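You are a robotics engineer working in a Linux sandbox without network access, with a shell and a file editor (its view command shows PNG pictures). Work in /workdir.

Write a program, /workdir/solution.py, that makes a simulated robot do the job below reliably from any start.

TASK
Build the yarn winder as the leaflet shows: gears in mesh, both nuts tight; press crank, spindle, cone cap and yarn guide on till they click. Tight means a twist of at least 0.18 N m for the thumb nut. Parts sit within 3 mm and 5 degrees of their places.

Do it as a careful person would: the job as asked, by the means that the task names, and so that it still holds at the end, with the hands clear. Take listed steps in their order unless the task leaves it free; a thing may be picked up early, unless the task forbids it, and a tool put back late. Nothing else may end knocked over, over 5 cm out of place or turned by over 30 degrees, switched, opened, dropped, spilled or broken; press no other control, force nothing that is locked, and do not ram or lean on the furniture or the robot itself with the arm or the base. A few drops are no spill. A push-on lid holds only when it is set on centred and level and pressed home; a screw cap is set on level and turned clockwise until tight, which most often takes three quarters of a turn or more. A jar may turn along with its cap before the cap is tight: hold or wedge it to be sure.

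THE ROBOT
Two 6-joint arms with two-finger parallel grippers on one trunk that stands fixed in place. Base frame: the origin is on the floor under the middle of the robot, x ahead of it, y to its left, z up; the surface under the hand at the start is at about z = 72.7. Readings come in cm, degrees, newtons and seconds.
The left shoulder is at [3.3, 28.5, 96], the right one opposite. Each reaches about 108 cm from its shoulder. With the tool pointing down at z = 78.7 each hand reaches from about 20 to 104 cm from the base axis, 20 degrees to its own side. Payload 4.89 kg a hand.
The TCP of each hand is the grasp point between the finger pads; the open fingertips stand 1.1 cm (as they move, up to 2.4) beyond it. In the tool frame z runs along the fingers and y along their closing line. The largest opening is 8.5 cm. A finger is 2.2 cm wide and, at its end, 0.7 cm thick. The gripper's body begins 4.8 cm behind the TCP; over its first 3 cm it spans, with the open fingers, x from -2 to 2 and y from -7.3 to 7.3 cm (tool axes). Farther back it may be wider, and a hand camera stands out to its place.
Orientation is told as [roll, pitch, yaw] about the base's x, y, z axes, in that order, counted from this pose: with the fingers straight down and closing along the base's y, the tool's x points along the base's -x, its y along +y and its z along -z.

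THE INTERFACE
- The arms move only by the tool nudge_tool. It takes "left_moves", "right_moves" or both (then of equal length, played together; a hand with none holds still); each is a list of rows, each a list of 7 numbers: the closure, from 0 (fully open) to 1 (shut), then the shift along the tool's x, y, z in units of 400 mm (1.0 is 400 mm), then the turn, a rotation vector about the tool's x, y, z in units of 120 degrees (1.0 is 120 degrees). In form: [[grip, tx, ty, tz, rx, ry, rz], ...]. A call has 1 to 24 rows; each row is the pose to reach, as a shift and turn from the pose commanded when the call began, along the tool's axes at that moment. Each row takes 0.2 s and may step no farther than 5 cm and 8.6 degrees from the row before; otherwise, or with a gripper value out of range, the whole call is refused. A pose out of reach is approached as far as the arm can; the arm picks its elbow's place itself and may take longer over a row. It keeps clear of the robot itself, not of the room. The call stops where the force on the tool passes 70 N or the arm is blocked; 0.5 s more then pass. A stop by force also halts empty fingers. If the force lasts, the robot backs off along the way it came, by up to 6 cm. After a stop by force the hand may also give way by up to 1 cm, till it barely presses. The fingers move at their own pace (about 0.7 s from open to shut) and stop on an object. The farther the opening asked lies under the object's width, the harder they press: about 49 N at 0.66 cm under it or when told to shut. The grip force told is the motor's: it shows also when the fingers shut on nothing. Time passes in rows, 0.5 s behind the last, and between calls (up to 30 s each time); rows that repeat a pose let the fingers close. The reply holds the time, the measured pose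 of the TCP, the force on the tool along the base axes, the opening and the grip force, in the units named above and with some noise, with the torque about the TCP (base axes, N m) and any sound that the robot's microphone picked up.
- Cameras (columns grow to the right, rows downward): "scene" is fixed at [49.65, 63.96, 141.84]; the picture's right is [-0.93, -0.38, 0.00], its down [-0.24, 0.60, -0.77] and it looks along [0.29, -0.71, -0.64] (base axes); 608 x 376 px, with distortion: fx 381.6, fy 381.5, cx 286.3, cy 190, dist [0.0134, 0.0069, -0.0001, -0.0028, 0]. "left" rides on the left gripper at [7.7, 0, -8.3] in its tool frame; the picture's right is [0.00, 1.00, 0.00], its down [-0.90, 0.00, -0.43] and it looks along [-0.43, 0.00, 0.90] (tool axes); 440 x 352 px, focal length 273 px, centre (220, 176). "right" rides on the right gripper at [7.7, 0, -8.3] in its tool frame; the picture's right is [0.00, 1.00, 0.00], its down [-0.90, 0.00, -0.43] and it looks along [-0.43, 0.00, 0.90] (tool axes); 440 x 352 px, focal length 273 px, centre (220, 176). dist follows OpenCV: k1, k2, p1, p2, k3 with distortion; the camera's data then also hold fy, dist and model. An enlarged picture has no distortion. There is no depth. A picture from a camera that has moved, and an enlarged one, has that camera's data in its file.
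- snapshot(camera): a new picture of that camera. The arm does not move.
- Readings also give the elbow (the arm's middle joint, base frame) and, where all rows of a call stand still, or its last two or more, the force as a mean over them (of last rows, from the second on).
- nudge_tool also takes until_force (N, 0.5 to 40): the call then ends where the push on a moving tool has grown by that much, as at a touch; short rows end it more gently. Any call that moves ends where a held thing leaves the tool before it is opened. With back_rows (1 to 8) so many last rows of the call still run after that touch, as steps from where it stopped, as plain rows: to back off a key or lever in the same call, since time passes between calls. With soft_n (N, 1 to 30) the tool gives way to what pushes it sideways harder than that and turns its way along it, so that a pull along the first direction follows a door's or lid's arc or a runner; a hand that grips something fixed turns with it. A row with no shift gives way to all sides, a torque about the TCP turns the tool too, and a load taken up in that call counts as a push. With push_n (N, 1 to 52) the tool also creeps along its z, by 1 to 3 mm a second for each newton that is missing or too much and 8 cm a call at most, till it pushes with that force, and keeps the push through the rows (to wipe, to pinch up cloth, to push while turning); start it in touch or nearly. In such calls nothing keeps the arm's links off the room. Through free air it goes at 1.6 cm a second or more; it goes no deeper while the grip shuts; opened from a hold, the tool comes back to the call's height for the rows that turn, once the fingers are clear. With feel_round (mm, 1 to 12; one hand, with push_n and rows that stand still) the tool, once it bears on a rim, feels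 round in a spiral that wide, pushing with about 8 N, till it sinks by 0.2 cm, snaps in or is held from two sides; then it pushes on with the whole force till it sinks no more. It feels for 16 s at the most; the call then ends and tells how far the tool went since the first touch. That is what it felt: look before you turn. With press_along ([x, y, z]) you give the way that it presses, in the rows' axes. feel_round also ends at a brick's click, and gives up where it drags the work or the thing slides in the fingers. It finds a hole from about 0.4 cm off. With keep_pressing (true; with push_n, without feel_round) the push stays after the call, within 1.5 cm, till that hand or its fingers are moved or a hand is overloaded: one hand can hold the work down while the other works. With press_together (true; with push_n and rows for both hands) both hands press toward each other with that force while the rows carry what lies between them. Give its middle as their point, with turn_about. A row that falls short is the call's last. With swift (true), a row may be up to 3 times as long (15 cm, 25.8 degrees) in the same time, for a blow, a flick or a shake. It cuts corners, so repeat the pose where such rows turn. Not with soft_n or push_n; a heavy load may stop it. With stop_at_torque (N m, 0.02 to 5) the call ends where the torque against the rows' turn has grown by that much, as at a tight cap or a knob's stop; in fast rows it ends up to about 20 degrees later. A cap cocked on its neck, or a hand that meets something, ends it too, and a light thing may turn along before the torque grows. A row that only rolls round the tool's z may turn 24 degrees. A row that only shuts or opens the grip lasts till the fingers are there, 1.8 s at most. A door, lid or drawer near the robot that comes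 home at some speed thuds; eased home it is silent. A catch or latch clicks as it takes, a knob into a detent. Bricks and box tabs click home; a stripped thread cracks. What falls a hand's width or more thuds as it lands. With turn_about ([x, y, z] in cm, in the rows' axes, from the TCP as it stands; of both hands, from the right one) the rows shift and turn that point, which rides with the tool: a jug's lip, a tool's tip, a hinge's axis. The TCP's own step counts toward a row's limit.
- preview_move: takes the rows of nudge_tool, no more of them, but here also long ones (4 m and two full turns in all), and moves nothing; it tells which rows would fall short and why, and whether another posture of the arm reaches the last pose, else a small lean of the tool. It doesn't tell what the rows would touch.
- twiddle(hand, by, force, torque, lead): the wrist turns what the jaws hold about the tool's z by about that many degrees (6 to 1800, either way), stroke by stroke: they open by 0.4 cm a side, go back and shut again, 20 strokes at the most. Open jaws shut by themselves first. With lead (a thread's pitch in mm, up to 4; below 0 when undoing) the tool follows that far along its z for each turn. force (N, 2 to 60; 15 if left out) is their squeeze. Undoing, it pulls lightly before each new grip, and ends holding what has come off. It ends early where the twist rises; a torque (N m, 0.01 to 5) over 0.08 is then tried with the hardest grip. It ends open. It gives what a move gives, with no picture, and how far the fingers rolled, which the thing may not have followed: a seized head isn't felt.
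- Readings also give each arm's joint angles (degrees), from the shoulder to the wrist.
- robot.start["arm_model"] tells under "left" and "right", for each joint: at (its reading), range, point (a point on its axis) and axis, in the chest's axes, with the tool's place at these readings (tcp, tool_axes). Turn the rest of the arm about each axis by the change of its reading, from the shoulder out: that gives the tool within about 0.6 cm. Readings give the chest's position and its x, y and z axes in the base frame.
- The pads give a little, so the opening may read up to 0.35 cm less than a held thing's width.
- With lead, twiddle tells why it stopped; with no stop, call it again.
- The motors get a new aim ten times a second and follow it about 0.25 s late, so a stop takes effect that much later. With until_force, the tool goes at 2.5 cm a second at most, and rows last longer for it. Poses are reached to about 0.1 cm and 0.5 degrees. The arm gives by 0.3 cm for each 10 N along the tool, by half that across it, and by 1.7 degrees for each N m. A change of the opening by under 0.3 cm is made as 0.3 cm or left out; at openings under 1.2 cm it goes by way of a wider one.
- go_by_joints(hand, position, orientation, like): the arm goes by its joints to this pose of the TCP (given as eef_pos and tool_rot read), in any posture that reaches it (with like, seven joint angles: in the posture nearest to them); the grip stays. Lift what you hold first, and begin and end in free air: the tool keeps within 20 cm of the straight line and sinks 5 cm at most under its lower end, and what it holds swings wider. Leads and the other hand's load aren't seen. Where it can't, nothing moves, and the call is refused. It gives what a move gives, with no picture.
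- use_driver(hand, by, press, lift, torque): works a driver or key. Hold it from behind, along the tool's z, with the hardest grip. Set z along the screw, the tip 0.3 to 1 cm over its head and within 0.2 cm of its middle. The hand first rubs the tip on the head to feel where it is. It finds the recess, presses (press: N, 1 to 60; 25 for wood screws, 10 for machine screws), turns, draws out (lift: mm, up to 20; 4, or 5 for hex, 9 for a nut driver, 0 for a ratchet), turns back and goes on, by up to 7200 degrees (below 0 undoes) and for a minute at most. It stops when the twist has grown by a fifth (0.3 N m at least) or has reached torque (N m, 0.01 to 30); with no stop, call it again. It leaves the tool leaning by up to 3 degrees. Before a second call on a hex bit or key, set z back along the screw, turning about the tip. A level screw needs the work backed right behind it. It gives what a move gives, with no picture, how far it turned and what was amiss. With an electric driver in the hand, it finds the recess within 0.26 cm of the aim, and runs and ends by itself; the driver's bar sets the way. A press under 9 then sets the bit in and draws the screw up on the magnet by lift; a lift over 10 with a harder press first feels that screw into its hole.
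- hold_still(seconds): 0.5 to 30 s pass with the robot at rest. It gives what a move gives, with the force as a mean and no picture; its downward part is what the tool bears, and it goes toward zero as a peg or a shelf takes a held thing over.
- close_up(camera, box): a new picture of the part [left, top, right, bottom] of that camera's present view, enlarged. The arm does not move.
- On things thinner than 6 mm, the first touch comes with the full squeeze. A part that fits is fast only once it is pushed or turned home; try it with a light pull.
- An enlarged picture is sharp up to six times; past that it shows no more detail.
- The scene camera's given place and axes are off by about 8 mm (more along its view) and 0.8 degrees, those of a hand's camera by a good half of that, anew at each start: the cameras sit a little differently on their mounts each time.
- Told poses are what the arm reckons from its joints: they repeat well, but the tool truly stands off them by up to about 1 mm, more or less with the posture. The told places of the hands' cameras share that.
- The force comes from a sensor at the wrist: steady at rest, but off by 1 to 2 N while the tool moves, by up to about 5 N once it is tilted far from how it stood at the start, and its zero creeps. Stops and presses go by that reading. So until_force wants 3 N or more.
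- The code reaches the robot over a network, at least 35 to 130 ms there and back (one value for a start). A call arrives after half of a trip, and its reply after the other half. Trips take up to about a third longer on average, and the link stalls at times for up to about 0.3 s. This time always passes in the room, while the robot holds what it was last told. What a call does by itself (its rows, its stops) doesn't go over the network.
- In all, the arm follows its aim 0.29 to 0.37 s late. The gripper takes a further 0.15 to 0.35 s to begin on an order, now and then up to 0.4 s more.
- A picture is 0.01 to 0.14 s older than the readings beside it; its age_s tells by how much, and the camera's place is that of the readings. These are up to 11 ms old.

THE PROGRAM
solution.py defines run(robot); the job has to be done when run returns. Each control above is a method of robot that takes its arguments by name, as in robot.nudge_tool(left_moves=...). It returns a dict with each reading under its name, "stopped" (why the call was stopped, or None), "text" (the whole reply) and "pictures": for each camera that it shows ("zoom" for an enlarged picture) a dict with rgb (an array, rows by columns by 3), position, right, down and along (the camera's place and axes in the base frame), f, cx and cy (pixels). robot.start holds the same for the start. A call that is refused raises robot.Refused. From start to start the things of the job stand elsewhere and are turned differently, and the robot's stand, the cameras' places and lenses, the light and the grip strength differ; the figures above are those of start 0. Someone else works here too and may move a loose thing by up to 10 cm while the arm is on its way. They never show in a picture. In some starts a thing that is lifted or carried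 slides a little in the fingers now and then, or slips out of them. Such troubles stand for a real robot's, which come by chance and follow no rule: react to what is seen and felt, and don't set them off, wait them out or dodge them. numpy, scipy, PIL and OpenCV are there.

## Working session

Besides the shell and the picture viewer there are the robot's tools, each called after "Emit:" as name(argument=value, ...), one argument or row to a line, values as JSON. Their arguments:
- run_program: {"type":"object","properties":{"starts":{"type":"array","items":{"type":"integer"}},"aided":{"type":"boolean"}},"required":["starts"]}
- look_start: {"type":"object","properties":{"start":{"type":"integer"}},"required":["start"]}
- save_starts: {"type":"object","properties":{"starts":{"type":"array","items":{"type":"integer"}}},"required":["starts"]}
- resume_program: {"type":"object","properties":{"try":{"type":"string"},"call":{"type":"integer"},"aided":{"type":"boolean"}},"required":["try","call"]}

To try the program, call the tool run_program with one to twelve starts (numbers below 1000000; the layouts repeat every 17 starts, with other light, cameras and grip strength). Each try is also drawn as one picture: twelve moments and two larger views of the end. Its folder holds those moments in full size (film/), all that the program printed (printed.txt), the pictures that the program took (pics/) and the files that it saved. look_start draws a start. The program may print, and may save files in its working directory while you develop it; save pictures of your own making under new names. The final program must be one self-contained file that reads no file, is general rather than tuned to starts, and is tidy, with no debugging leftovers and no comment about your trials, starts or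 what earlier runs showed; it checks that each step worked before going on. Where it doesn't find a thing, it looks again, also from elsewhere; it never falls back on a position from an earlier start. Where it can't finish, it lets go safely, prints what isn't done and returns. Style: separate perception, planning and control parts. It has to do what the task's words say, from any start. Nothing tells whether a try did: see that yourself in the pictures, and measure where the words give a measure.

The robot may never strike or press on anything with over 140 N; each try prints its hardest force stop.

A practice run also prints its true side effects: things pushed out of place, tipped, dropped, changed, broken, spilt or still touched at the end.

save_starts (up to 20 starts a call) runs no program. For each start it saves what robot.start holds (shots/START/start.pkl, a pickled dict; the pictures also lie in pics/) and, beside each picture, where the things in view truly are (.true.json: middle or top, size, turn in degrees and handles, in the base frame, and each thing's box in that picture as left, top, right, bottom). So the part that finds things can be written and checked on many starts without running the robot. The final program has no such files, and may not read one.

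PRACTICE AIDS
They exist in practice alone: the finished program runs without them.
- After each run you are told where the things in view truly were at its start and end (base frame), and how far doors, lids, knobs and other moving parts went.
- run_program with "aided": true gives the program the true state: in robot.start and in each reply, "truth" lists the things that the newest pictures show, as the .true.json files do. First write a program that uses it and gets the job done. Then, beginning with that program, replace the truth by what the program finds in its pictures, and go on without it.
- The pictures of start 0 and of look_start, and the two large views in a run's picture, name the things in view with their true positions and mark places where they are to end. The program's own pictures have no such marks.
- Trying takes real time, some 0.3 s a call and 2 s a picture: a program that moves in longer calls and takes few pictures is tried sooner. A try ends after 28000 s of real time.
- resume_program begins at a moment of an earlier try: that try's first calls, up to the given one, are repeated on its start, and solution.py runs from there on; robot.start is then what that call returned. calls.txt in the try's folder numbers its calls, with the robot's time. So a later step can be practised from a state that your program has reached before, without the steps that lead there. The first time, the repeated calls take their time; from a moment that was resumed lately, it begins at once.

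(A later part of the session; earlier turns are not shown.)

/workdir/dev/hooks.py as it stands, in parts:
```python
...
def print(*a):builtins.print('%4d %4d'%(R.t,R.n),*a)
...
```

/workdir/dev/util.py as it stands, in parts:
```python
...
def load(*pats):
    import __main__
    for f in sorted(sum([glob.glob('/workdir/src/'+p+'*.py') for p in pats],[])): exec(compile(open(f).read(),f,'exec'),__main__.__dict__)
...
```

Emit:
run_program(
  starts=[7],
  aided=true,
)

```text
start 7: the program ran to its end; ended at 569 s after 365 calls; force stops 0; side effects: none; picture: runs/015_start7/film.png
truly, at the start (base frame, cm): large gear middle [86.5, 29.5, 75.7], turned -156.0 degrees; idler gear middle [72.3, 22.4, 73.9], turned -180.0 degrees; small gear middle [87.4, 12.2, 75.7], turned -42.0 degrees; spacer sleeve middle [63.3, -7.4, 73.9], turned -105.0 degrees; spacer sleeve middle [70.1, 14.8, 73.9], turned 156.0 degrees; bridge plate middle [83.2, -3.8, 74.6], turned -93.0 degrees; yarn cone middle [59.6, -40.5, 76.4], turned 151.0 degrees; thumb nut middle [59.6, -23.4, 73.7], turned 25.0 degrees; thumb nut middle [52.5, -4.6, 73.7], turned 122.0 degrees; crank middle [58.2, 12.0, 74.3], turned 48.0 degrees; cone spindle middle [69.5, -24.1, 78.1], turned -93.0 degrees; cone cap middle [74.2, -42.4, 73.8], turned 146.0 degrees; yarn guide middle [80.9, -36.8, 80.2], turned -93.0 degrees; winder base middle [71.7, -3.2, 76.3], turned -93.0 degrees; green project board middle [70.2, -3.1, 73.4], turned -93.0 degrees; red shorts middle [85.5, -62.0, 75.5], its own corners (two of the hem, then the upper outer ends) [[81.0, -60.7, 72.3], [81.2, -73.7, 72.2], [91.6, -74.1, 72.7], [95.0, -59.5, 72.3]], the middle of its top edge [87.1, -69.6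, 72.3], 18% lying open
truly, at the end (base frame, cm): large gear middle [57.6, 0.4, 79.0], turned -150.0 degrees; idler gear middle [60.4, -4.5, 76.9], turned -112.0 degrees; small gear middle [62.3, -7.9, 78.5], turned -27.0 degrees; spacer sleeve middle [64.4, -11.5, 76.6], turned 1.0 degrees; spacer sleeve middle [54.9, 5.3, 77.5], turned 126.0 degrees; bridge plate middle [59.6, -3.1, 78.4], turned -60.0 degrees; yarn cone middle [59.6, -40.5, 76.4], turned 151.0 degrees; thumb nut middle [59.6, -23.4, 73.7], turned 25.0 degrees; thumb nut middle [54.8, 5.1, 80.6], turned -152.0 degrees; crank middle [58.2, 12.0, 74.4], turned 48.0 degrees; cone spindle middle [71.1, -27.8, 78.1], turned -89.0 degrees; cone cap middle [74.3, -42.4, 73.8], turned 146.0 degrees; yarn guide middle [80.9, -36.8, 80.2], turned -93.0 degrees; winder base middle [60.5, -4.7, 77.1], turned -60.0 degrees; green project board middle [70.2, -3.1, 73.4], turned -93.0 degrees; catnip tin middle [60.8, 53.0, 74.1], turned -93.0 degrees
truly, parts that move: small brown carton right bottom flap turns from 90 (shut) to 0 (open) degrees: -0 at the start, -0 to -0 on the way, -0 at the end
  held thumb nut  0.78 [-0.02  0.   -0.02] [-0.05 -0.04 -0.2 ]  err [-0.01  0.04  0.11] truetilt 1
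 481  315   aim [0.02 0.01 0.01]
 485  317   threaded True [-0.04 -0.04  0.8 ] [ 0.  -0.2  0.8]
 489  321   seat thumb nut 0.85 at [-11.47  -0.05   5.81] tilt 0.4 | err [-0.04 -0.02  0.06] truetilt 0
 522  340 Trying again, as the nut is not between the fingers.
 525  342   plan thumb nut right lean 0 w 3.0+1.2 seat
 544  351   examine thumb nut 0.68 at [-11.53  -0.12   5.74] tilt 0.2 | err [-0.   -0.06  0.09] truetilt 0
 555  356   grip 2.87 40.3 [0.04 0.07 0.06]
 559  360   held thumb nut SLID 0.85 [ 0.03 -0.01  0.03] [-0.57 -6.43  0.18]  err [0.02 0.   0.15] truetilt 7
 561  363   held thumb nut SLID 0.74 [ 0.11  0.01 -0.07] [-0.1  -9.26 -0.47]  err [-0.08 -0.09  0.22] truetilt 6
 561  363 Trying again, as the thumb nut can't be put there as it is held.
 566  364 Giving up, as the right hand fell short: None. Not on yet: thumb nut, thumb nut, crank, spindle, yarn cone, cone cap, yarn guide.
 568  365       ~ nudge_tool stopped in row 9 (right hand): the held thing left the tool; the commanded pose is now the measured one thud [("right joints allow a turn about the tool's z of", [210.0, -140.0])]
Traceback (most recent call last):
  File "solution.py", line 2165, in run
    try:_run(R)
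        ~~~~^^^
  File "solution.py", line 2072, in run
    builder.park(side)
    ~~~~~~~~~~~~^^^^^^
  File "solution.py", line 1647, in park
    self.travel(self.arms[side], PARKED[side])
    ~~~~~~~~~~~^^^^^^^^^^^^^^^^^^^^^^^^^^^^^^^
  File "solution.py", line 1642, in travel
    if arm.play(way) or length(arm.tool[:3, 3] - goal[:3, 3]) > 1.5:
       ~~~~~~~~^^^^^
  File "solution.py", line 1514, in play
    raise Trouble(f"the {self.load.part.name} has left the fingers")
<run_path>.Trouble: the thumb nut has left the fingers
Traceback (most recent call last):
  File "solution.py", line 2165, in run
    try:_run(R)
        ~~~~^^^
  File "solution.py", line 2072, in run
    builder.park(side)
    ~~~~~~~~~~~~^^^^^^
  File "solution.py", line 1647, in park
    self.travel(self.arms[side], PARKED[side])
    ~~~~~~~~~~~^^^^^^^^^^^^^^^^^^^^^^^^^^^^^^^
  File "solution.py", line 1642, in travel
    if arm.play(way) or length(arm.tool[:3, 3] - goal[:3, 3]) > 1.5:
       ~~~~~~~~^^^^^
  File "solution.py", line 1514, in play
    raise Trouble(f"the {self.load.part.name} has left the fingers")
<run_path>.Trouble: the thumb nut has left the fingers

 568  365 END real 851 pics 108
```

```bash
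cd /workdir && wc -l src/*.py; cut -c1-190 runs/015_start7/printed.txt | head -105; python - <<'E'
import pickle
S,L=pickle.load(open('/workdir/runs/015_start7/log.pkl','rb'))
for i in range(321,341):
    n,k,q=L[i]
    s='left' if 'left_moves' in k else 'right'
    if 'left_eef_pos' in q:print(i+1,n,s,len(k.get(s+'_moves',[])),q[s+'_eef_pos'],q[s+'_tool_rot'],q[s+'_opening'],q[s+'_grasp_force'],q[s+'_wrist_force'],q[s+'_moment'])
E
```

```text
  174 src/00_head.py
  193 src/10_shapes.py
  158 src/15_parts.py
  179 src/20_vision.py
  274 src/30_find.py
  469 src/40_plan.py
  175 src/50_arm.py
  450 src/60_job.py
 2072 total
   7    6   pads 0.87
  14   13   base left [71.65 -3.18 72.94] -93.24
  24   19   pads 0.89
  28   23   base right [71.67 -3.2  72.99] -93.12
  31   26   note bridge plate 0.77 at [ 0.02 11.51  1.36] tilt 0.0 | err [-0.03 -0.04  0.16] truetilt 0 dyaw -0.1 
  36   29   note yarn guide 0.68 at [32.99 11.05  0.31] tilt 0.0 | err [ 0.    0.06 -0.22] truetilt 0 dyaw -0.0 
  43   34   note spacer sleeve 0.75 at [-17.94  -2.67   0.41] tilt 0.8 | err [-0.1   0.06  0.4 ] truetilt 0 
  43   38   note large gear 0.85 at [-33.53  13.32  -0.24] tilt 0.1 | err [ 0.29  0.06 -0.28] truetilt 0 dyaw 0.3 
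  43   39   note crank 0.66 at [-17.07 -14.61   1.  ] tilt 89.7 | err [ 0.11 -0.21 -0.53] truetilt 90 dyaw 0.1 
  43   41   note idler gear 0.78 at [-25.56  -0.73  -0.01] tilt 0.4 | err [ 0.03 -0.03 -0.07] truetilt 0 dyaw 0.2 
  43   45   note small gear 0.79 at [-16.07  15.22  -0.21] tilt 0.2 | err [ 0.34 -0.18 -0.24] truetilt 0 dyaw 0.1 
  43   46  surveyed [-29. -12.] 9 3 pics 27
  54   63  surveyed [-29.   6.] 5 3 pics 42
  67   68   note spacer sleeve 0.83 at [ 4.65 -8.05  0.11] tilt 1.2 | err [0.08 0.02 0.11] truetilt 0 
  67   69   note spindle 0.85 at [21.04 -0.97  0.22] tilt 0.2 | err [ 0.06 -0.04  0.21] truetilt 0 
  67   70   note cone cap 0.82 at [38.98  4.66  0.37] tilt 1.1 | err [-0.    0.04  0.37] truetilt 0 
  67   73  surveyed [29.  6.] 5 3 pics 49
  73   77   note yarn cone 0.70 at [38.02 -9.94 -0.  ] tilt 0.2 | err [ 0.07 -0.11 -0.  ] truetilt 0 
  73   78   note thumb nut 0.90 at [ 20.92 -11.05   0.25] tilt 1.2 | err [-0.09 -0.07  0.24] truetilt 0 
  73   79   note thumb nut 0.85 at [  2.55 -19.1    0.27] tilt 0.5 | err [-0.04 -0.11  0.27] truetilt 0 
  73   79  surveyed [ 29. -12.] 2 3 pics 53
  73   79 STEP large gear
  73   79   plan large gear left lean 0 w 2.2+1.2 seat
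  87   87   examine large gear 0.80 at [-33.48  12.99   0.04] tilt 0.0 | err [-0.04  0.02  0.  ] truetilt 0 dyaw 0.3
  94   89   grip 2.2 40.2 [ 0.04 -0.01 -0.02]
 101   93   held large gear  0.83 [-0.02  0.   -0.01] [ 0.03 -0.05  0.1 ]  err [ 0.03 -0.05  0.02] truetilt 0 dyaw -0.2
 101   94   aim [ 0.01 -0.01 -0.  ]
 112  100   threaded True [0.04 0.01 0.01] [ 0.5 -0.5  1.1]
 117  104   seat large gear 0.84 at [-5.99  0.03  2.4 ] tilt 0.2 | err [ 0.01 -0.02  0.01] truetilt 0 dyaw 0.0
 117  104 The large gear is on.
 117  104 STEP idler gear
 117  104   plan idler gear left lean 0 w 5.0+1.2 seat
 128  111   examine idler gear 0.82 at [-25.57  -0.83   0.15] tilt 0.0 | err [-0.07 -0.02  0.04] truetilt 0 dyaw 0.2
 135  114   grip 4.87 36.0 [-0.01 -0.01 -0.02]
 142  118   held idler gear  0.82 [-0.04  0.    0.01] [ 0.29  0.02 -0.02]  err [-0.    0.03  0.12] truetilt 1 dyaw 0.4
 142  119   aim [ 0.01 -0.03  0.02]
 152  124   threaded True [-0.01  0.05  0.03] [0.  0.1 1.2]
 156  128   seat idler gear 0.89 at [-0.24 -0.01  2.37] tilt 0.2 | err [-0.03  0.03 -0.02] truetilt 0 dyaw -0.2
 156  128 The idler gear is on.
 156  128 STEP small gear
 156  128   plan small gear left lean 0 w 2.2+1.2 seat
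 167  135   examine small gear 0.73 at [-16.24  14.85   0.11] tilt 0.0 | err [ 0.01 -0.04  0.05] truetilt 0 dyaw -0.0
 175  138   grip 2.15 40.2 [ 0.   -0.03  0.  ]
 181  142   held small gear  0.80 [-0.02  0.    0.02] [-0.07 -0.18  0.15]  err [0.   0.04 0.09] truetilt 0 dyaw -0.6
 181  143   aim [0.01 0.01 0.02]
 190  146   threaded True [ 0.02 -0.02  0.01] [-0.1 -0.5  0.8]
 194  150   seat small gear 0.77 at [ 3.62 -0.01  2.41] tilt 0.2 | err [-0.07  0.02  0.04] truetilt 0 dyaw 0.5
 194  150 The small gear is on.
 194  150 STEP spacer sleeve
 194  150   plan spacer sleeve left lean 0 w 1.8+1.2 seat
 205  157   examine spacer sleeve 0.71 at [-17.85  -2.59   0.21] tilt 0.0 | err [0.01 0.   0.16] truetilt 0
 214  162   grip 1.77 42.3 [0.08 0.05 0.  ]
 220  166   held spacer sleeve  0.78 [0.01 0.   0.01] [-0.13  0.21 -0.05]  err [-0.03 -0.01  0.14] truetilt 0
 220  167   aim [-0.01 -0.03  0.  ]
 229  170   threaded True [-0.   -0.02  0.1 ] [ 0.1 -0.3  1. ]
 233  174   seat spacer sleeve 0.64 at [-11.48  -0.02   2.73] tilt 4.8 | err [-0.03  0.12  0.37] truetilt 0
 233  174   plan spacer sleeve left lean 4 w 1.8+1.2 seat
 241  181   examine spacer sleeve 0.50 at [-11.45  -0.     2.42] tilt 0.0 | err [-0.01  0.02  0.07] truetilt 0
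 252  186   grip 1.71 42.1 [-0.05 -0.08  0.04]
 256  190   held spacer sleeve  0.82 [ 0.05  0.   -0.03] [ 0.13  0.08 -0.03]  err [-0.04  0.01  0.05] truetilt 0
 256  191   aim [-0.03 -0.05  0.01]
 267  196   threaded True [ 0.06 -0.02  0.02] [-1.7  0.1  7. ]
 273  202   seat spacer sleeve 0.63 at [-11.48   0.05   2.66] tilt 4.8 | err [0.02 0.1  0.31] truetilt 0
 273  202   plan spacer sleeve right lean 4 w 1.8+1.2 seat
 291  210   examine spacer sleeve 0.60 at [-11.5    0.03   2.45] tilt 0.0 | err [0.   0.05 0.1 ] truetilt 0
 300  213   grip 1.8 41.2 [-0.    0.03  0.04]
 304  217   held spacer sleeve  0.77 [-0.    0.   -0.03] [-0.1   0.11 -0.02]  err [-0.04  0.07  0.16] truetilt 0
 304  218   aim [ 0.01  0.01 -0.01]
 312  220   threaded True [0.02 0.   0.02] [0.4 0.3 0.6]
 317  224   seat spacer sleeve 0.89 at [-11.49  -0.02   2.41] tilt 1.0 | err [-0.01 -0.    0.09] truetilt 0
 317  224 The spacer sleeve is on.
 317  224 STEP spacer sleeve
 317  224   plan spacer sleeve right lean 1 w 1.8+1.2 seat
 327  231   examine spacer sleeve 0.75 at [ 4.63 -8.19  0.23] tilt 0.0 | err [-0.02  0.02  0.22] truetilt 0
 336  236 Trying again, as the fingers have not got the part.
 339  238   plan spacer sleeve left lean 0 w 1.8+1.2 seat
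 356  246   examine spacer sleeve 0.01 at [ 4.53 -7.13 -0.17] tilt 0.0 | err [ 1.54 -9.34 -0.18] truetilt 0
 356  246 Trying again, as the spacer sleeve is not where it was seen.
 362  251   note spacer sleeve 0.90 at [-4.77 -9.09 -0.2 ] tilt 1.1 | err [ 0.08  0.07 -0.22] truetilt 0 
 362  251  surveyed [ 5. -8.] 1 4 pics 89
 362  251   plan spacer sleeve right lean 1 w 1.8+1.2 seat
 379  259   examine spacer sleeve 0.75 at [-4.74 -9.19  0.3 ] tilt 0.0 | err [-0.03  0.03  0.29] truetilt 0
 386  261   grip 1.77 41.4 [-0.02 -0.03  0.02]
 393  265   held spacer sleeve  0.83 [0.06 0.   0.03] [-0.02  0.1  -3.96]  err [-0.09 -0.12  0.22] truetilt 0
 393  266   aim [-0.02  0.01  0.  ]
 402  269       ~ nudge_tool stopped in row 1 (right hand): it sank and bears again, or is held from two sides; the commanded pose is now the measured one None [("right joints allow a turn a
 403  270   threaded True [ 0.   -0.06  0.16] [-0.2  0.1  1.3]
 408  274   seat spacer sleeve 0.93 at [7.82 0.01 2.41] tilt 1.3 | err [-0.06 -0.07  0.11] truetilt 0
 408  274 The spacer sleeve is on.
 408  274 STEP bridge plate
 408  274   plan bridge plate right lean 0 w 4.0+1.2 seat
 419  281   examine bridge plate 0.85 at [ 0.01 11.55  1.31] tilt 1.8 | err [-0.03 -0.03  0.11] truetilt 0 dyaw -0.2
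 428  285   grip 4.0 40.6 [0.04 0.   0.02]
 434  289   held bridge plate  0.85 [ 0.03 -0.   -0.05] [-0.2   0.06 -0.05]  err [-0.06  0.    0.06] truetilt 2 dyaw -0.2
 434  290   aim [-0.02  0.06 -0.04]
 444  295   threaded True [ 0.07 -0.02  0.12] [0.5 0.2 0.6]
 448  299   seat bridge plate 0.82 at [-1.86  0.05  4.3 ] tilt 0.5 | err [0.01 0.02 0.15] truetilt 0 dyaw -0.1
 448  299 The bridge plate is on.
 448  299 STEP thumb nut
 448  299   plan thumb nut left lean 0 w 3.0+1.2 seat
 465  307   examine thumb nut 0.66 at [  2.49 -19.11   0.15] tilt 0.0 | err [-0.06  0.03  0.1 ] truetilt 0
 474  310   grip 2.87 40.6 [ 0.02 -0.01 -0.02]
 481  314   held thumb nut  0.78 [-0.02  0.   -0.02] [-0.05 -0.04 -0.2 ]  err [-0.01  0.04  0.11] truetilt 1
 481  315   aim [0.02 0.01 0.01]
 485  317   threaded True [-0.04 -0.04  0.8 ] [ 0.  -0.2  0.8]
322 nudge_tool left 1 [72.34, 8.22, 89.33] [0.2, 0.0, -13.3] 3.57 0.1 [-0.5, -0.1, -0.2] [-0.02, -0.05, -0.05]
323 nudge_tool left 3 [72.3, 8.37, 88.68] [0.2, 0.0, -16.7] 3.57 0.1 [-0.5, -0.1, 0.1] [0.0, -0.05, -0.01]
324 hold_still right 0 [41.69, -51.87, 102.84] [-0.1, -0.4, -0.2] 5.16 0.1 [-0.3, 1.0, 0.1] [-0.16, -0.06, 0.02]
325 nudge_tool left 21 [72.28, 8.27, 80.62] [-0.2, 0.2, -16.7] 3.57 0.0 [-0.2, -0.3, 0.0] [0.03, -0.02, -0.01]
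326 nudge_tool left 1 [72.34, 8.36, 80.63] [0.2, 0.0, -16.7] 3.57 0.2 [0.0, -0.1, 0.3] [0.0, 0.0, -0.01]
327 nudge_tool left 1 [72.26, 8.27, 80.72] [-0.2, 0.2, -16.7] 3.57 0.0 [-0.3, 0.0, 0.2] [-0.02, -0.04, -0.03]
328 nudge_tool left 1 [72.39, 8.31, 80.62] [0.2, 0.0, -16.7] 3.57 0.0 [-0.4, -0.3, -0.2] [0.03, -0.05, -0.02]
329 nudge_tool left 7 [72.4, 8.29, 80.64] [-0.2, 0.1, 143.7] 3.57 0.1 [-0.3, -0.3, 0.2] [0.02, -0.03, -0.01]
330 nudge_tool left 1 [72.35, 8.23, 80.63] [0.0, 0.1, 143.6] 2.87 20.0 [-2.2, -3.0, 0.2] [0.05, -0.08, -0.01]
331 nudge_tool left 1 [72.35, 8.23, 80.63] [0.0, 0.1, 143.6] 2.87 20.0 [0.6, -4.8, -0.1] [0.06, -0.05, -0.01]
332 nudge_tool left 1 [72.35, 8.24, 80.63] [-0.1, 0.1, 143.6] 2.87 19.4 [0.5, -4.5, -0.1] [0.06, -0.06, -0.02]
333 nudge_tool left 1 [72.35, 8.24, 80.63] [0.0, 0.3, 143.5] 2.87 20.1 [1.7, -8.3, -0.2] [0.02, -0.14, -0.02]
334 nudge_tool left 14 [72.29, 8.33, 80.54] [0.0, -0.2, -176.3] 2.87 19.5 [1.3, -5.2, 0.0] [0.04, -0.02, -0.01]
335 nudge_tool left 1 [72.29, 8.32, 80.54] [0.0, -0.2, -176.3] 3.48 0.2 [-0.2, 0.1, 0.0] [-0.03, -0.02, -0.04]
336 nudge_tool left 1 [72.32, 8.51, 80.68] [0.0, -0.2, -176.3] 3.48 0.0 [0.1, -0.1, -0.3] [0.02, 0.03, -0.02]
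337 nudge_tool left 1 [72.28, 8.32, 80.66] [-0.1, 0.5, -176.8] 3.48 0.0 [-0.1, 0.1, -0.1] [-0.02, -0.01, -0.02]
338 nudge_tool left 1 [72.27, 8.33, 80.64] [0.0, -0.2, -176.3] 3.48 0.1 [0.2, -0.2, -0.1] [0.02, 0.01, -0.02]
339 nudge_tool left 14 [72.33, 8.27, 80.65] [0.3, -0.3, 143.8] 3.48 0.1 [0.1, -0.2, 0.2] [0.03, 0.02, -0.02]
340 nudge_tool left 1 [72.36, 8.24, 80.67] [0.3, -0.3, 143.7] 2.81 3.5 [0.1, -0.1, 0.0] [-0.02, 0.02, -0.03]
341 nudge_tool left 7 [72.36, 8.29, 88.61] [0.2, -0.2, 143.7] 2.67 0.2 [0.0, -0.1, -0.1] [0.01, 0.01, -0.04]
```

```bash
cd /workdir && wc -l src/*.py dev/* && cat src/00_head.py src/10_shapes.py src/15_parts.py
```

```text
   174 src/00_head.py
   193 src/10_shapes.py
   158 src/15_parts.py
   179 src/20_vision.py
   274 src/30_find.py
   469 src/40_plan.py
   175 src/50_arm.py
   450 src/60_job.py
    45 dev/arm0.py
    21 dev/cal14.pkl
    35 dev/cal7.pkl
    58 dev/data1.py
    17 dev/detshow.py
    19 dev/dettest.py
    21 dev/dims.py
    81 dev/exp0.py
    74 dev/geom.py
    97 dev/hooks.py
    34 dev/lib0.py
    29 dev/logs.py
     3 dev/mk.sh
    20 dev/mont.py
     8 dev/mount14.pkl
    51 dev/plantest.py
    23 dev/util.py
  2708 total
"""Builds the yarn winder with two arms.

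Lengths are in cm and angles in degrees. A pose is a 4 x 4 matrix. The "winder
frame" lies on the board under the middle of the winder's base: x runs from the
crank's end to the yarn guide's end, y away from the robot and z up.
"""
import copy
import itertools
from collections import namedtuple
from functools import cached_property, lru_cache

import cv2
import numpy as np
from scipy.spatial import ConvexHull
from scipy.spatial.transform import Rotation

# ---------------------------------------------------------------------------
# Geometry
# ---------------------------------------------------------------------------

X, Y, Z = np.eye(3)


class Trouble(Exception):
    """A step did not work out; it may be tried again."""


class Lost(Exception):
    """A part can't be found anywhere."""


def unit(v):
    v = np.asarray(v, float)
    return v / np.maximum(np.linalg.norm(v, axis=-1, keepdims=True), 1e-9)


def length(v):
    return float(np.linalg.norm(v))


def cross(a, b):
    return np.array([a[1] * b[2] - a[2] * b[1], a[2] * b[0] - a[0] * b[2],
                     a[0] * b[1] - a[1] * b[0]])


def angle_between(a, b):
    return float(np.degrees(np.arctan2(length(cross(a, b)), np.dot(a, b))))


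def wrap(angle, period=360.0):
    return (angle + period / 2) % period - period / 2


def bearing(v):
    return float(np.degrees(np.arctan2(v[1], v[0])))


def heading(angle):
    return np.array([np.cos(np.radians(angle)), np.sin(np.radians(angle)), 0.0])


def turn(axis, angle):
    """The rotation by `angle` about `axis`."""
    x, y, z = np.asarray(axis, float) / max(length(axis), 1e-12)
    k = np.array([[0, -z, y], [z, 0, -x], [-y, x, 0]])
    a = np.radians(angle)
    return np.eye(3) + np.sin(a) * k + (1 - np.cos(a)) * k @ k


def swing(a, b):
    """The shortest rotation that takes direction a to direction b."""
    axis = cross(a, b)
    if length(axis) < 1e-9:
        axis = cross(a, X if abs(a[0]) < 0.9 else Y)
    return turn(axis, angle_between(a, b))


def pose(place=(0, 0, 0), axes=None):
    result = np.eye(4)
    result[:3, 3] = place
    if axes is not None:
        result[:3, :3] = axes
    return result


def inverse(frame):
    axes = frame[:3, :3].T
    return pose(-axes @ frame[:3, 3], axes)


def carry(frame, points):
    """Points given in `frame`, told in the frame's parent."""
    return np.asarray(points, float) @ frame[:3, :3].T + frame[:3, 3]


def shifted(frame, shift):
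    return pose(shift) @ frame


def spun(frame, angle):
    """A pose turned about its own z."""
    return frame @ pose(axes=turn(Z, angle))


def turned_about(frame, point, rotation):
    return pose(point + rotation @ (frame[:3, 3] - point), rotation @ frame[:3, :3])


def small_motion(step):
    """The pose for a shift (first three) and a rotation vector in radians."""
    return pose(step[:3], Rotation.from_rotvec(step[3:]).as_matrix())


def motion_of(frame):
    return np.r_[frame[:3, 3], Rotation.from_matrix(frame[:3, :3]).as_rotvec()]


# ---------------------------------------------------------------------------
# The arms' build
# ---------------------------------------------------------------------------

SHOULDER = {"left": np.array([6.0, 42.0, 96.0]), "right": np.array([6.0, -42.0, 96.0])}
WRIST_SIDESTEP = {"left": -13.4, "right": 13.4}
ARM_LENGTH = 81.7
WRIST_LINK = 10.0
TOOL_LENGTH = 24.2
ROLL_LIMIT = 168.0
FULL_OPENING = 8.5
CAMERA_MOUNT = pose([7.66, 0, -8.3], turn(Y, -25.48) @ turn(Z, 90))
FOCAL, PICTURE_SIZE = 273.4, np.array([440, 352])


def wrist_link(side, place, along):
    """For TCP places and tool directions: the direction of the link that leads to the
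    wrist's centre, the joint at which it begins, and the end of the forearm."""
    centre = place - TOOL_LENGTH * along
    ahead, aside, _ = np.moveaxis(centre - SHOULDER[side], -1, 0)
    sidestep = WRIST_SIDESTEP[side]
    facing = np.arctan2(aside, ahead) - np.arcsin(np.clip(sidestep / np.hypot(ahead, aside), -1, 1))
    across = np.stack([-np.sin(facing), np.cos(facing), 0 * facing], axis=-1)
    link = unit(np.cross(along, across))
    joint = centre - WRIST_LINK * link
    return link, joint, joint - sidestep * across


def posture(side, tool):
    """The reach that is left at tool poses, and the angle of the last joint."""
    x, along = tool[..., :3, 0], tool[..., :3, 2]
    link, _, forearm = wrist_link(side, tool[..., :3, 3], along)
    stretch = np.linalg.norm(forearm - SHOULDER[side], axis=-1)
    roll = np.arctan2((np.cross(x, link) * along).sum(axis=-1), -(link * x).sum(axis=-1))
    return np.minimum(ARM_LENGTH - stretch, stretch - 22), np.degrees(roll)


def tool_poses(side, places, alongs, rolls):
    link, _, _ = wrist_link(side, places, alongs)
    rolls = np.radians(rolls)[:, None]
    x = np.cross(link, alongs) * np.sin(rolls) - link * np.cos(rolls)
    tools = np.tile(np.eye(4), (len(x), 1, 1))
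    tools[:, :3] = np.stack(np.broadcast_arrays(x, np.cross(alongs, x), alongs, places), axis=-1)
    return tools


def reachable(side, tool, spare=0.6):
    reach, roll = posture(side, tool)
    return (reach > spare) & (np.abs(roll) < ROLL_LIMIT)


def downward(yaw, lean=0.0):
    """Tool axes: fingers down, camera looking toward `yaw`; a positive lean tips
    the fingers that way too, which lowers the camera."""
    return turn(Z, yaw) @ turn(Y, -lean) @ np.diag([-1.0, 1.0, -1.0])


# ---------------------------------------------------------------------------
# Shapes
# ---------------------------------------------------------------------------

def circle(radius, height, count, at=(0, 0)):
    angles = np.linspace(0, 2 * np.pi, count, endpoint=False)
    return np.column_stack([at[0] + radius * np.cos(angles), at[1] + radius * np.sin(angles),
                            np.full(count, float(height))])


class Shape:
    """A rigid thing: convex solids, the edges that a picture shows, and its bulk."""

    def __init__(self, spacing=0.15):
        self.spacing = spacing
        self.solids, self.faces, self.paints = [], [], []
        self.points, self.tangents, self.mantles, self.wires = [], [], [], []
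        self.bulk = []

    def solid(self, corners, paint):
        self.solids.append(corners)
        self.faces.append(np.unique(ConvexHull(corners).equations.round(5), axis=0))
        self.paints.append(paint)
        return self

    def prism(self, at, low, high, half=(0, 0), radii=(0, 0)):
        """Adds bulk: a rectangle, rounded by a radius that may taper from low to high."""
        self.bulk.append([*at, low, high, *half, *radii])
        return self

    def line(self, start, end):
        start, end = np.array(start, float), np.array(end, float)
        count = max(1, round(length(end - start) / self.spacing))
        self.points.append(start + np.outer((np.arange(count) + 0.5) / count, end - start))
        self.tangents.append(np.tile(unit(end - start), (count, 1)))
        return self

    def ring(self, radius, height, at=(0, 0)):
        count = max(20, round(2 * np.pi * radius / self.spacing))
        self.points.append(circle(radius, height, count, at))
        self.tangents.append(circle(1, 0, count) @ turn(Z, 90).T)
        return self

    def wire(self, path, radius):
        self.wires.append((path, unit(np.gradient(path, axis=0)), radius))
        return self

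    def lathe(self, profile, paint, at=(0, 0), smooth=()):
        """A turned solid from (radius, height) pairs; those in `smooth` show no edge."""
        self.solid(np.vstack([circle(r, h, 24, at) for r, h in profile]), paint)
        for index, (r, h) in enumerate(profile):
            if index not in smooth:
                self.ring(r, h, at)
        for (r0, h0), (r1, h1) in zip(profile, profile[1:]):
            count = int((h1 - h0) / self.spacing)
            for t in (np.arange(count) + 0.5) / max(count, 1):
                self.mantles.append([*at, h0 + t * (h1 - h0), r0 + t * (r1 - r0),
                                     (r1 - r0) / (h1 - h0)])
        radii, heights = zip(*profile)
        return self.prism(at, heights[0], heights[-1],
                          radii=radii if len(radii) == 2 else [max(radii)] * 2)

    def box(self, low, high, paint=None, edges=True):
        corners = np.array(list(itertools.product(*zip(low, high))), float)
        for a, b in itertools.combinations(corners if edges else [], 2):
            if np.count_nonzero(a - b) == 1:
                self.line(a, b)
        self.prism(corners.mean(axis=0)[:2], low[2], high[2], np.ptp(corners, axis=0)[:2] / 2)
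        return self.solid(corners, paint)

    def teeth(self, count, flank, height, paint):
        """A ring of teeth; `flank` holds (radius, half width) pairs from root to tip."""
        outline = [(r, -w) for r, w in flank] + [(r, w) for r, w in flank[::-1]]
        for index in range(count):
            spin = turn(Z, 360 * index / count)
            rims = [np.array([[x, y, h] for x, y in outline]) @ spin.T for h in (0, height)]
            self.solid(np.vstack(rims), paint)
            for rim in rims:
                for a, b in zip(rim, rim[1:]):
                    self.line(a, b)
        return self.prism((0, 0), 0, height, radii=[flank[-1][0]] * 2)

    def hides(self, points, eye, skin=-0.012):
        """Which of the points lie behind the shape, seen from `eye`."""
        faces = np.vstack(self.faces)
        firsts = np.cumsum([0] + [len(group) for group in self.faces[:-1]])
        rate = faces[:, :3] @ (eye - points).T + 1e-12
        crossing = (skin - faces[:, :3] @ points.T - faces[:, 3:]) / rate
        enters = np.maximum.reduceat(np.where(rate < 0, crossing, 0), firsts)
        leaves = np.minimum.reduceat(np.where(rate > 0, crossing, 1), firsts)
        return (enters < leaves).any(axis=0)

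    def edges_from(self, eye):
        """Points on the creases and contours that show from `eye`, with their directions."""
        points, tangents = list(self.points), list(self.tangents)
        mantles = np.reshape(self.mantles, (-1, 5))
        centre, radius, slope = mantles[:, :3], mantles[:, 3], mantles[:, 4]
        away = eye - centre
        cosine = (radius + slope * away[:, 2]) / (np.hypot(away[:, 0], away[:, 1]) + 1e-9)
        shows = np.abs(cosine) < 1
        for side in (-1, 1):
            angle = np.arctan2(away[:, 1], away[:, 0]) + side * np.arccos(cosine.clip(-1, 1))
            out = np.column_stack([np.cos(angle), np.sin(angle), 0 * angle])
            points.append((centre + radius[:, None] * out)[shows])
            tangents.append(unit(slope[:, None] * out + Z)[shows])
            for path, along, thickness in self.wires:
                points.append(path + side * thickness * unit(np.cross(along, eye - path)))
                tangents.append(along)
        points, tangents = np.vstack(points), np.vstack(tangents)
        shows = ~self.hides(points, eye)
        return points[shows], tangents[shows]

    def distance(self, points):
        """How far each point is from the shape's bulk; negative inside."""
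        nearest = np.inf
        x, y, z = np.moveaxis(np.asarray(points), -1, 0)
        for at_x, at_y, low, high, half_x, half_y, foot, top in self.bulk:
            aside = signed_hypot(np.abs(x - at_x) - half_x, np.abs(y - at_y) - half_y)
            aside -= foot + (top - foot) * np.clip((z - low) / (high - low), 0, 1)
            nearest = np.minimum(nearest, signed_hypot(aside, np.maximum(low - z, z - high)))
        return nearest

    @cached_property
    def corners(self):
        return np.vstack(self.solids + [path for path, _, _ in self.wires])

    @cached_property
    def skin(self):
        """A few points spread over the shape."""
        points = np.vstack([self.corners] + self.points)
        return points[np.unique((points / 0.8).round(), axis=0, return_index=True)[1]]


class Group:
    """Shapes, each with its pose, that are seen and fitted as one."""

    def __init__(self, members):
        self.members = [(shape, place, inverse(place)) for shape, place in members]

    def hides(self, points, eye, skin=-0.012):
        return np.any([shape.hides(carry(back, points), carry(back, eye), skin)
                       for shape, _, back in self.members], axis=0)

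    def edges_from(self, eye):
        points, tangents = [], []
        for shape, place, back in self.members:
            own, along = shape.edges_from(carry(back, eye))
            points.append(carry(place, own))
            tangents.append(along @ place[:3, :3].T)
        points, tangents = np.vstack(points), np.vstack(tangents)
        shows = ~self.hides(points, eye)
        return points[shows], tangents[shows]


def signed_hypot(a, b):
    """The distance from a corner, given the distances from its two sides."""
    return np.where((a > 0) & (b > 0), np.sqrt(a * a + b * b), np.maximum(a, b))


def fingertip(opening):
    """How far the fingertips stand beyond the TCP at an opening."""
    return float(np.sqrt(5.7 ** 2 - (opening / 2 - 0.59) ** 2) - 3.38)


def pad_shape(opening):
    """The two finger pads at an opening, in the tool's frame."""
    shape, tip = Shape(0.06), fingertip(opening)
    corner = [(0.7 + 0.4 * np.cos(a), tip - 0.4 + 0.4 * np.sin(a))
              for a in np.radians([0, 16, 33, 52, 71, 90])]
    half = [(1.1, tip - 3.7)] + corner
    profile = half + [(-x, z) for x, z in half[::-1]]
    for side in (-1, 1):
        rims = [np.array([(x, side * (opening / 2 + y), z) for x, z in profile])
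                for y in (0.013, 0.677)]
        shape.solid(np.vstack(rims), None)
        for rim in rims:
            for start, end in zip(rim, rim[1:]):
                shape.line(start, end)
        shape.line(rims[0][0], rims[1][0]).line(rims[0][3], rims[1][3])
    return shape


def hand_shape(opening):
    """What the fingers hide at an opening, in the tool's frame."""
    shape, tip, inner = Shape(), fingertip(opening), opening / 2 - 0.06
    for side in (-1, 1):
        for width, outer, root, end in ((1.16, inner + 0.8, tip - 3.8, tip + 0.06),
                                        (0.85, inner + 1.5, tip - 4.5, tip - 0.65),
                                        (1.9, min(inner + 4.5, 7.3), -5.0, tip - 3.5)):
            shape.box([-width, side * inner, root], [width, side * outer, end], edges=False)
    return shape


# ---------------------------------------------------------------------------
# The kit
# ---------------------------------------------------------------------------

TABLE_HEIGHT = 72.7
BOARD_MIDDLE, BOARD_HALF, BOARD_THICKNESS = np.array([0, -1.5]), np.array([39.4, 17.9]), 0.8
DECK = 2.4
STUDS = (-11.5, 7.8)
LARGE_AXLE, IDLER_AXLE, SMALL_AXLE, GUIDE_SOCKET = -5.99, -0.19, 3.61, 11.8

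# A stretch of a part that the fingers can close across: where its axis stands, from
# which height to which it runs, and how wide it is at these two ends.
Handle = namedtuple("Handle", "x low high widths")


class Part:
    """A kind of part.

    `period` is the turn about its axis after which it looks the same (0 if it is round).
    `rests` tells, in its own axes, which way is up when it lies other than upright.
    """

    def __init__(self, name, shape, handles=(), period=0.0, rests=(), fixing="slide"):
        self.name, self.shape, self.handles = name, shape, handles
        self.period, self.rests, self.fixing = period, [unit(up) for up in rests], fixing
        self.paint = shape.paints[0]
        low, high = shape.corners.min(axis=0), shape.corners.max(axis=0)
        self.middle = (low + high) / 2
        self.size = 2 * np.linalg.norm(shape.corners - self.middle, axis=1).max()
        self.round = period < 90
        self.girth = 0.85 * high[1]


def tilted(*angles):
    return [turn(Y, angle) @ Z for angle in angles]


def gear(name, count, height, paint, rests):
    tip, root = count / 8 + 0.23, count / 8 - 0.28
    shape = Shape(0.2).lathe([(root, 0), (root, 1.2)], paint, smooth=(0, 1))
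    shape.lathe([(1.1, 1.2), (1.1, height - 0.15), (0.95, height)], paint, smooth=(1,))
    shape.teeth(count, [(root, 0.19), (tip - 0.22, 0.165), (tip, 0.06)], 1.2, paint)
    shape.ring(0.425, height).ring(0.425, 0)
    hub, rim = Handle(0, 1.2, height - 0.15, (2.2, 2.2)), Handle(0, 0, 1.2, (2 * tip, 2 * tip))
    return Part(name, shape, [hub if height > 3 else rim], 360 / count, tilted(*rests))


def base_shape():
    shape = Shape(0.25).box([-13.8, -5.5, 0], [13.8, 5.5, DECK], edges=False)
    rim = [(-13.8, -5.5, DECK), (13.8, -5.5, DECK), (13.8, 5.5, DECK), (-13.8, 5.5, DECK)]
    for start, end in zip(rim, rim[1:] + rim[:1]):
        shape.line(start, end)
    for x, top in ((STUDS[0], 6.4), (LARGE_AXLE, 6.6), (IDLER_AXLE, 5.5), (SMALL_AXLE, 6.6),
                   (STUDS[1], 6.4)):
        shape.lathe([(0.4, DECK), (0.4, top - 0.15), (0.3, top)], None, (x, 0), smooth=(0, 1))
    return shape.ring(0.545, DECK, (GUIDE_SOCKET, 0))


def plate_shape():
    shape = Shape(0.25).box([-11.1, -2, 0], [11.1, 2, 0.8], "wood")
    for x, radius in ((STUDS[0], 0.47), (LARGE_AXLE, 1.19), (IDLER_AXLE, 0.49), (SMALL_AXLE, 1.19),
                      (STUDS[1], 0.47)):
        for height in (0, 0.8):
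            shape.ring(radius, height, (x - np.mean(STUDS), 0))
    return shape


def sleeve_shape():
    profile = [(0.85, 0), (0.895, 0.05), (0.895, 1.75), (0.85, 1.8)]
    return Shape(0.1).lathe(profile, "black", smooth=(1, 2)).ring(0.44, 1.8).ring(0.44, 0)


def nut_shape():
    knurl = [(1.39, 0.4), (1.47, 0.48), (1.47, 1.32), (1.39, 1.4)]
    shape = Shape(0.12).lathe([(0.8, 0), (0.8, 0.4)], "brass").lathe(knurl, "brass", smooth=(1, 2))
    return shape.ring(0.43, 1.4).ring(0.43, 0)


def crank_shape():
    hub = [(1.55, 0), (1.6, 0.08), (1.6, 1.77), (1.53, 1.85)]
    knob = [(0.6, 0.9), (0.95, 1.65), (0.95, 3.6), (0.61, 4.24)]
    shape = Shape().lathe(hub, "black", smooth=(1, 2)).ring(1.22, 0)
    shape.box([-5.47, -0.75, 0.07], [-1.4, 0.75, 0.9], "black")
    return shape.lathe(knob, "wood", (-4.5, 0), smooth=(1, 2))


def spindle_shape():
    shape = Shape().lathe([(1.6, 0), (1.6, 1.6)], "white").lathe([(2.8, 1.6), (2.8, 2.2)], "white")
    return shape.lathe([(0.5, 2.2), (0.5, 10.0), (0.4, 10.2)], "white", smooth=(1,)).ring(1.22, 0)


def cone_shape():
    return Shape().lathe([(2.2, 0), (1.45, 6.8)], "purple").ring(0.55, 6.8).ring(0.55, 0)


def cap_shape():
    profile = [(1.02, 0), (1.1, 0.2), (1.1, 1.3), (0.98, 1.6)]
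    return Shape(0.1).lathe(profile, "orange", smooth=(1, 2)).ring(0.53, 0)


def guide_shape():
    shape = Shape().lathe([(0.4, 0), (0.5, 0.15), (0.5, 1.2)], "wood", smooth=(1,))
    shape.lathe([(0.9, 1.2), (0.9, 7.4), (0.49, 7.95)], "wood", smooth=(1,))
    angles = np.radians(np.linspace(-45, 228, 30))
    shape.wire(np.column_stack([0 * angles, 0.89 * np.cos(angles), 12.45 + 0.89 * np.sin(angles)]),
               0.15)
    shape.wire(np.linspace([0, 0, 8.1], [0, 0, 11.1], 20), 0.15)
    return shape.prism((0, 0), 7.95, 11.3, radii=(0.3, 0.3)).prism((0, 0), 11.3, 13.5, (0.3, 1.3))


BASE = Part("base", base_shape())
BLOCK = Shape().box([-2.5, -2.5, -0.4], [2.5, 2.5, 1.2])
GUIDE_IN_BLOCK = Part("yarn guide", guide_shape().box(*BLOCK.corners[[0, -1]], "wood"))
BOARD = Shape().box([*BOARD_MIDDLE - BOARD_HALF, -3], [*BOARD_MIDDLE + BOARD_HALF, 0], edges=False)
LEAFLET = Shape().box([-28, 0, 5.5], [33, 15, 29.5], edges=False)
LEAFLET_PLACE = pose([0, 18.5, 0], turn(X, -25))
RAILS = Shape().box([-7.5, -2.9, -1.2], [-6.4, 2.6, 0]).box([6.4, -2.9, -1.2], [7.5, 2.6, 0])
LARGE_GEAR = gear("large gear", 28, 5.35, "red", (124, 180))
IDLER_GEAR = gear("idler gear", 18, 1.7, "yellow", (90, 162, 180))
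SMALL_GEAR = gear("small gear", 12, 5.35, "blue", (99, 180))
SLEEVE = Part("spacer sleeve", sleeve_shape(), [Handle(0, 0, 1.8, (1.8, 1.8))], 0, tilted(90))
PLATE = Part("bridge plate", plate_shape(), [Handle(x, 0, 0.8, (4, 4)) for x in (0, -3.5, 3.5)], 360)
NUT = Part("thumb nut", nut_shape(), [Handle(0, 0.45, 1.35, (2.95, 2.95))], 0, tilted(90, 180),
           "screw")
CRANK = Part("crank", crank_shape(), [Handle(0, 0, 1.8, (3.2, 3.2)), Handle(-4.5, 1.6, 3.7, (1.9, 1.9))],
             360, [(0.146, 0.989, 0), (0.146, -0.989, 0), (-0.4, 0, -0.91)], "click")
SPINDLE = Part("spindle", spindle_shape(), [Handle(0, 2.2, 10, (1, 1))], 0, tilted(106, 53), "click")
CONE = Part("yarn cone", cone_shape(), [Handle(0, 0, 6.8, (4.4, 2.9))], 0, tilted(96.3, 180))
CAP = Part("cone cap", cap_shape(), [Handle(0, 0.1, 1.4, (2.2, 2.2))], 0, tilted(90, 180), "click")
GUIDE = Part("yarn guide", guide_shape(), [Handle(0, 1.2, 7.4, (1.8, 1.8))], 360,
             [heading(spin) for spin in (0, 40, 140, 180, 220, 320)], "click")

# The leaflet's steps: the part, its seat along the base and over the board, and how far
# it travels on its post or in its socket.
Step = namedtuple("Step", "part x height travel")
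STEPS = [
    Step(LARGE_GEAR, LARGE_AXLE, DECK, 4.2),
    Step(IDLER_GEAR, IDLER_AXLE, DECK, 3.1),
    Step(SMALL_GEAR, SMALL_AXLE, DECK, 4.2),
    Step(SLEEVE, STUDS[0], DECK, 4.0),
    Step(SLEEVE, STUDS[1], DECK, 4.0),
    Step(PLATE, np.mean(STUDS), 4.2, 3.55),
    Step(NUT, STUDS[0], 5.0, 1.4),
    Step(NUT, STUDS[1], 5.0, 1.4),
    Step(CRANK, LARGE_AXLE, 6.8, 0.95),
    Step(SPINDLE, SMALL_AXLE, 6.8, 0.95),
    Step(CONE, SMALL_AXLE, 9.0, 8.0),
    Step(CAP, SMALL_AXLE, 15.85, 1.15),
    Step(GUIDE, GUIDE_SOCKET, 1.2, 1.2),
]
THICKNESS = {IDLER_GEAR: 1.7, SLEEVE: 1.8, NUT: 1.4, CRANK: 1.85, CAP: 1.6}
# Where fingertips can press on a part from above: the height and the opening.
PRESS_POINTS = {CRANK: (1.85, 0.0), SPINDLE: (10.2, 0.0), CAP: (1.6, 0.0), GUIDE: (7.8, 1.2)}
# Parts that the kit keeps in a holder: what to look for, the holder, and where to look first.
HOLDERS = [(PLATE, PLATE, RAILS, (0, 11.5, 1.2)), (GUIDE, GUIDE_IN_BLOCK, BLOCK, (33, 11, 0.4))]
MESHES_WITH = {IDLER_GEAR: LARGE_GEAR, SMALL_GEAR: IDLER_GEAR}
```

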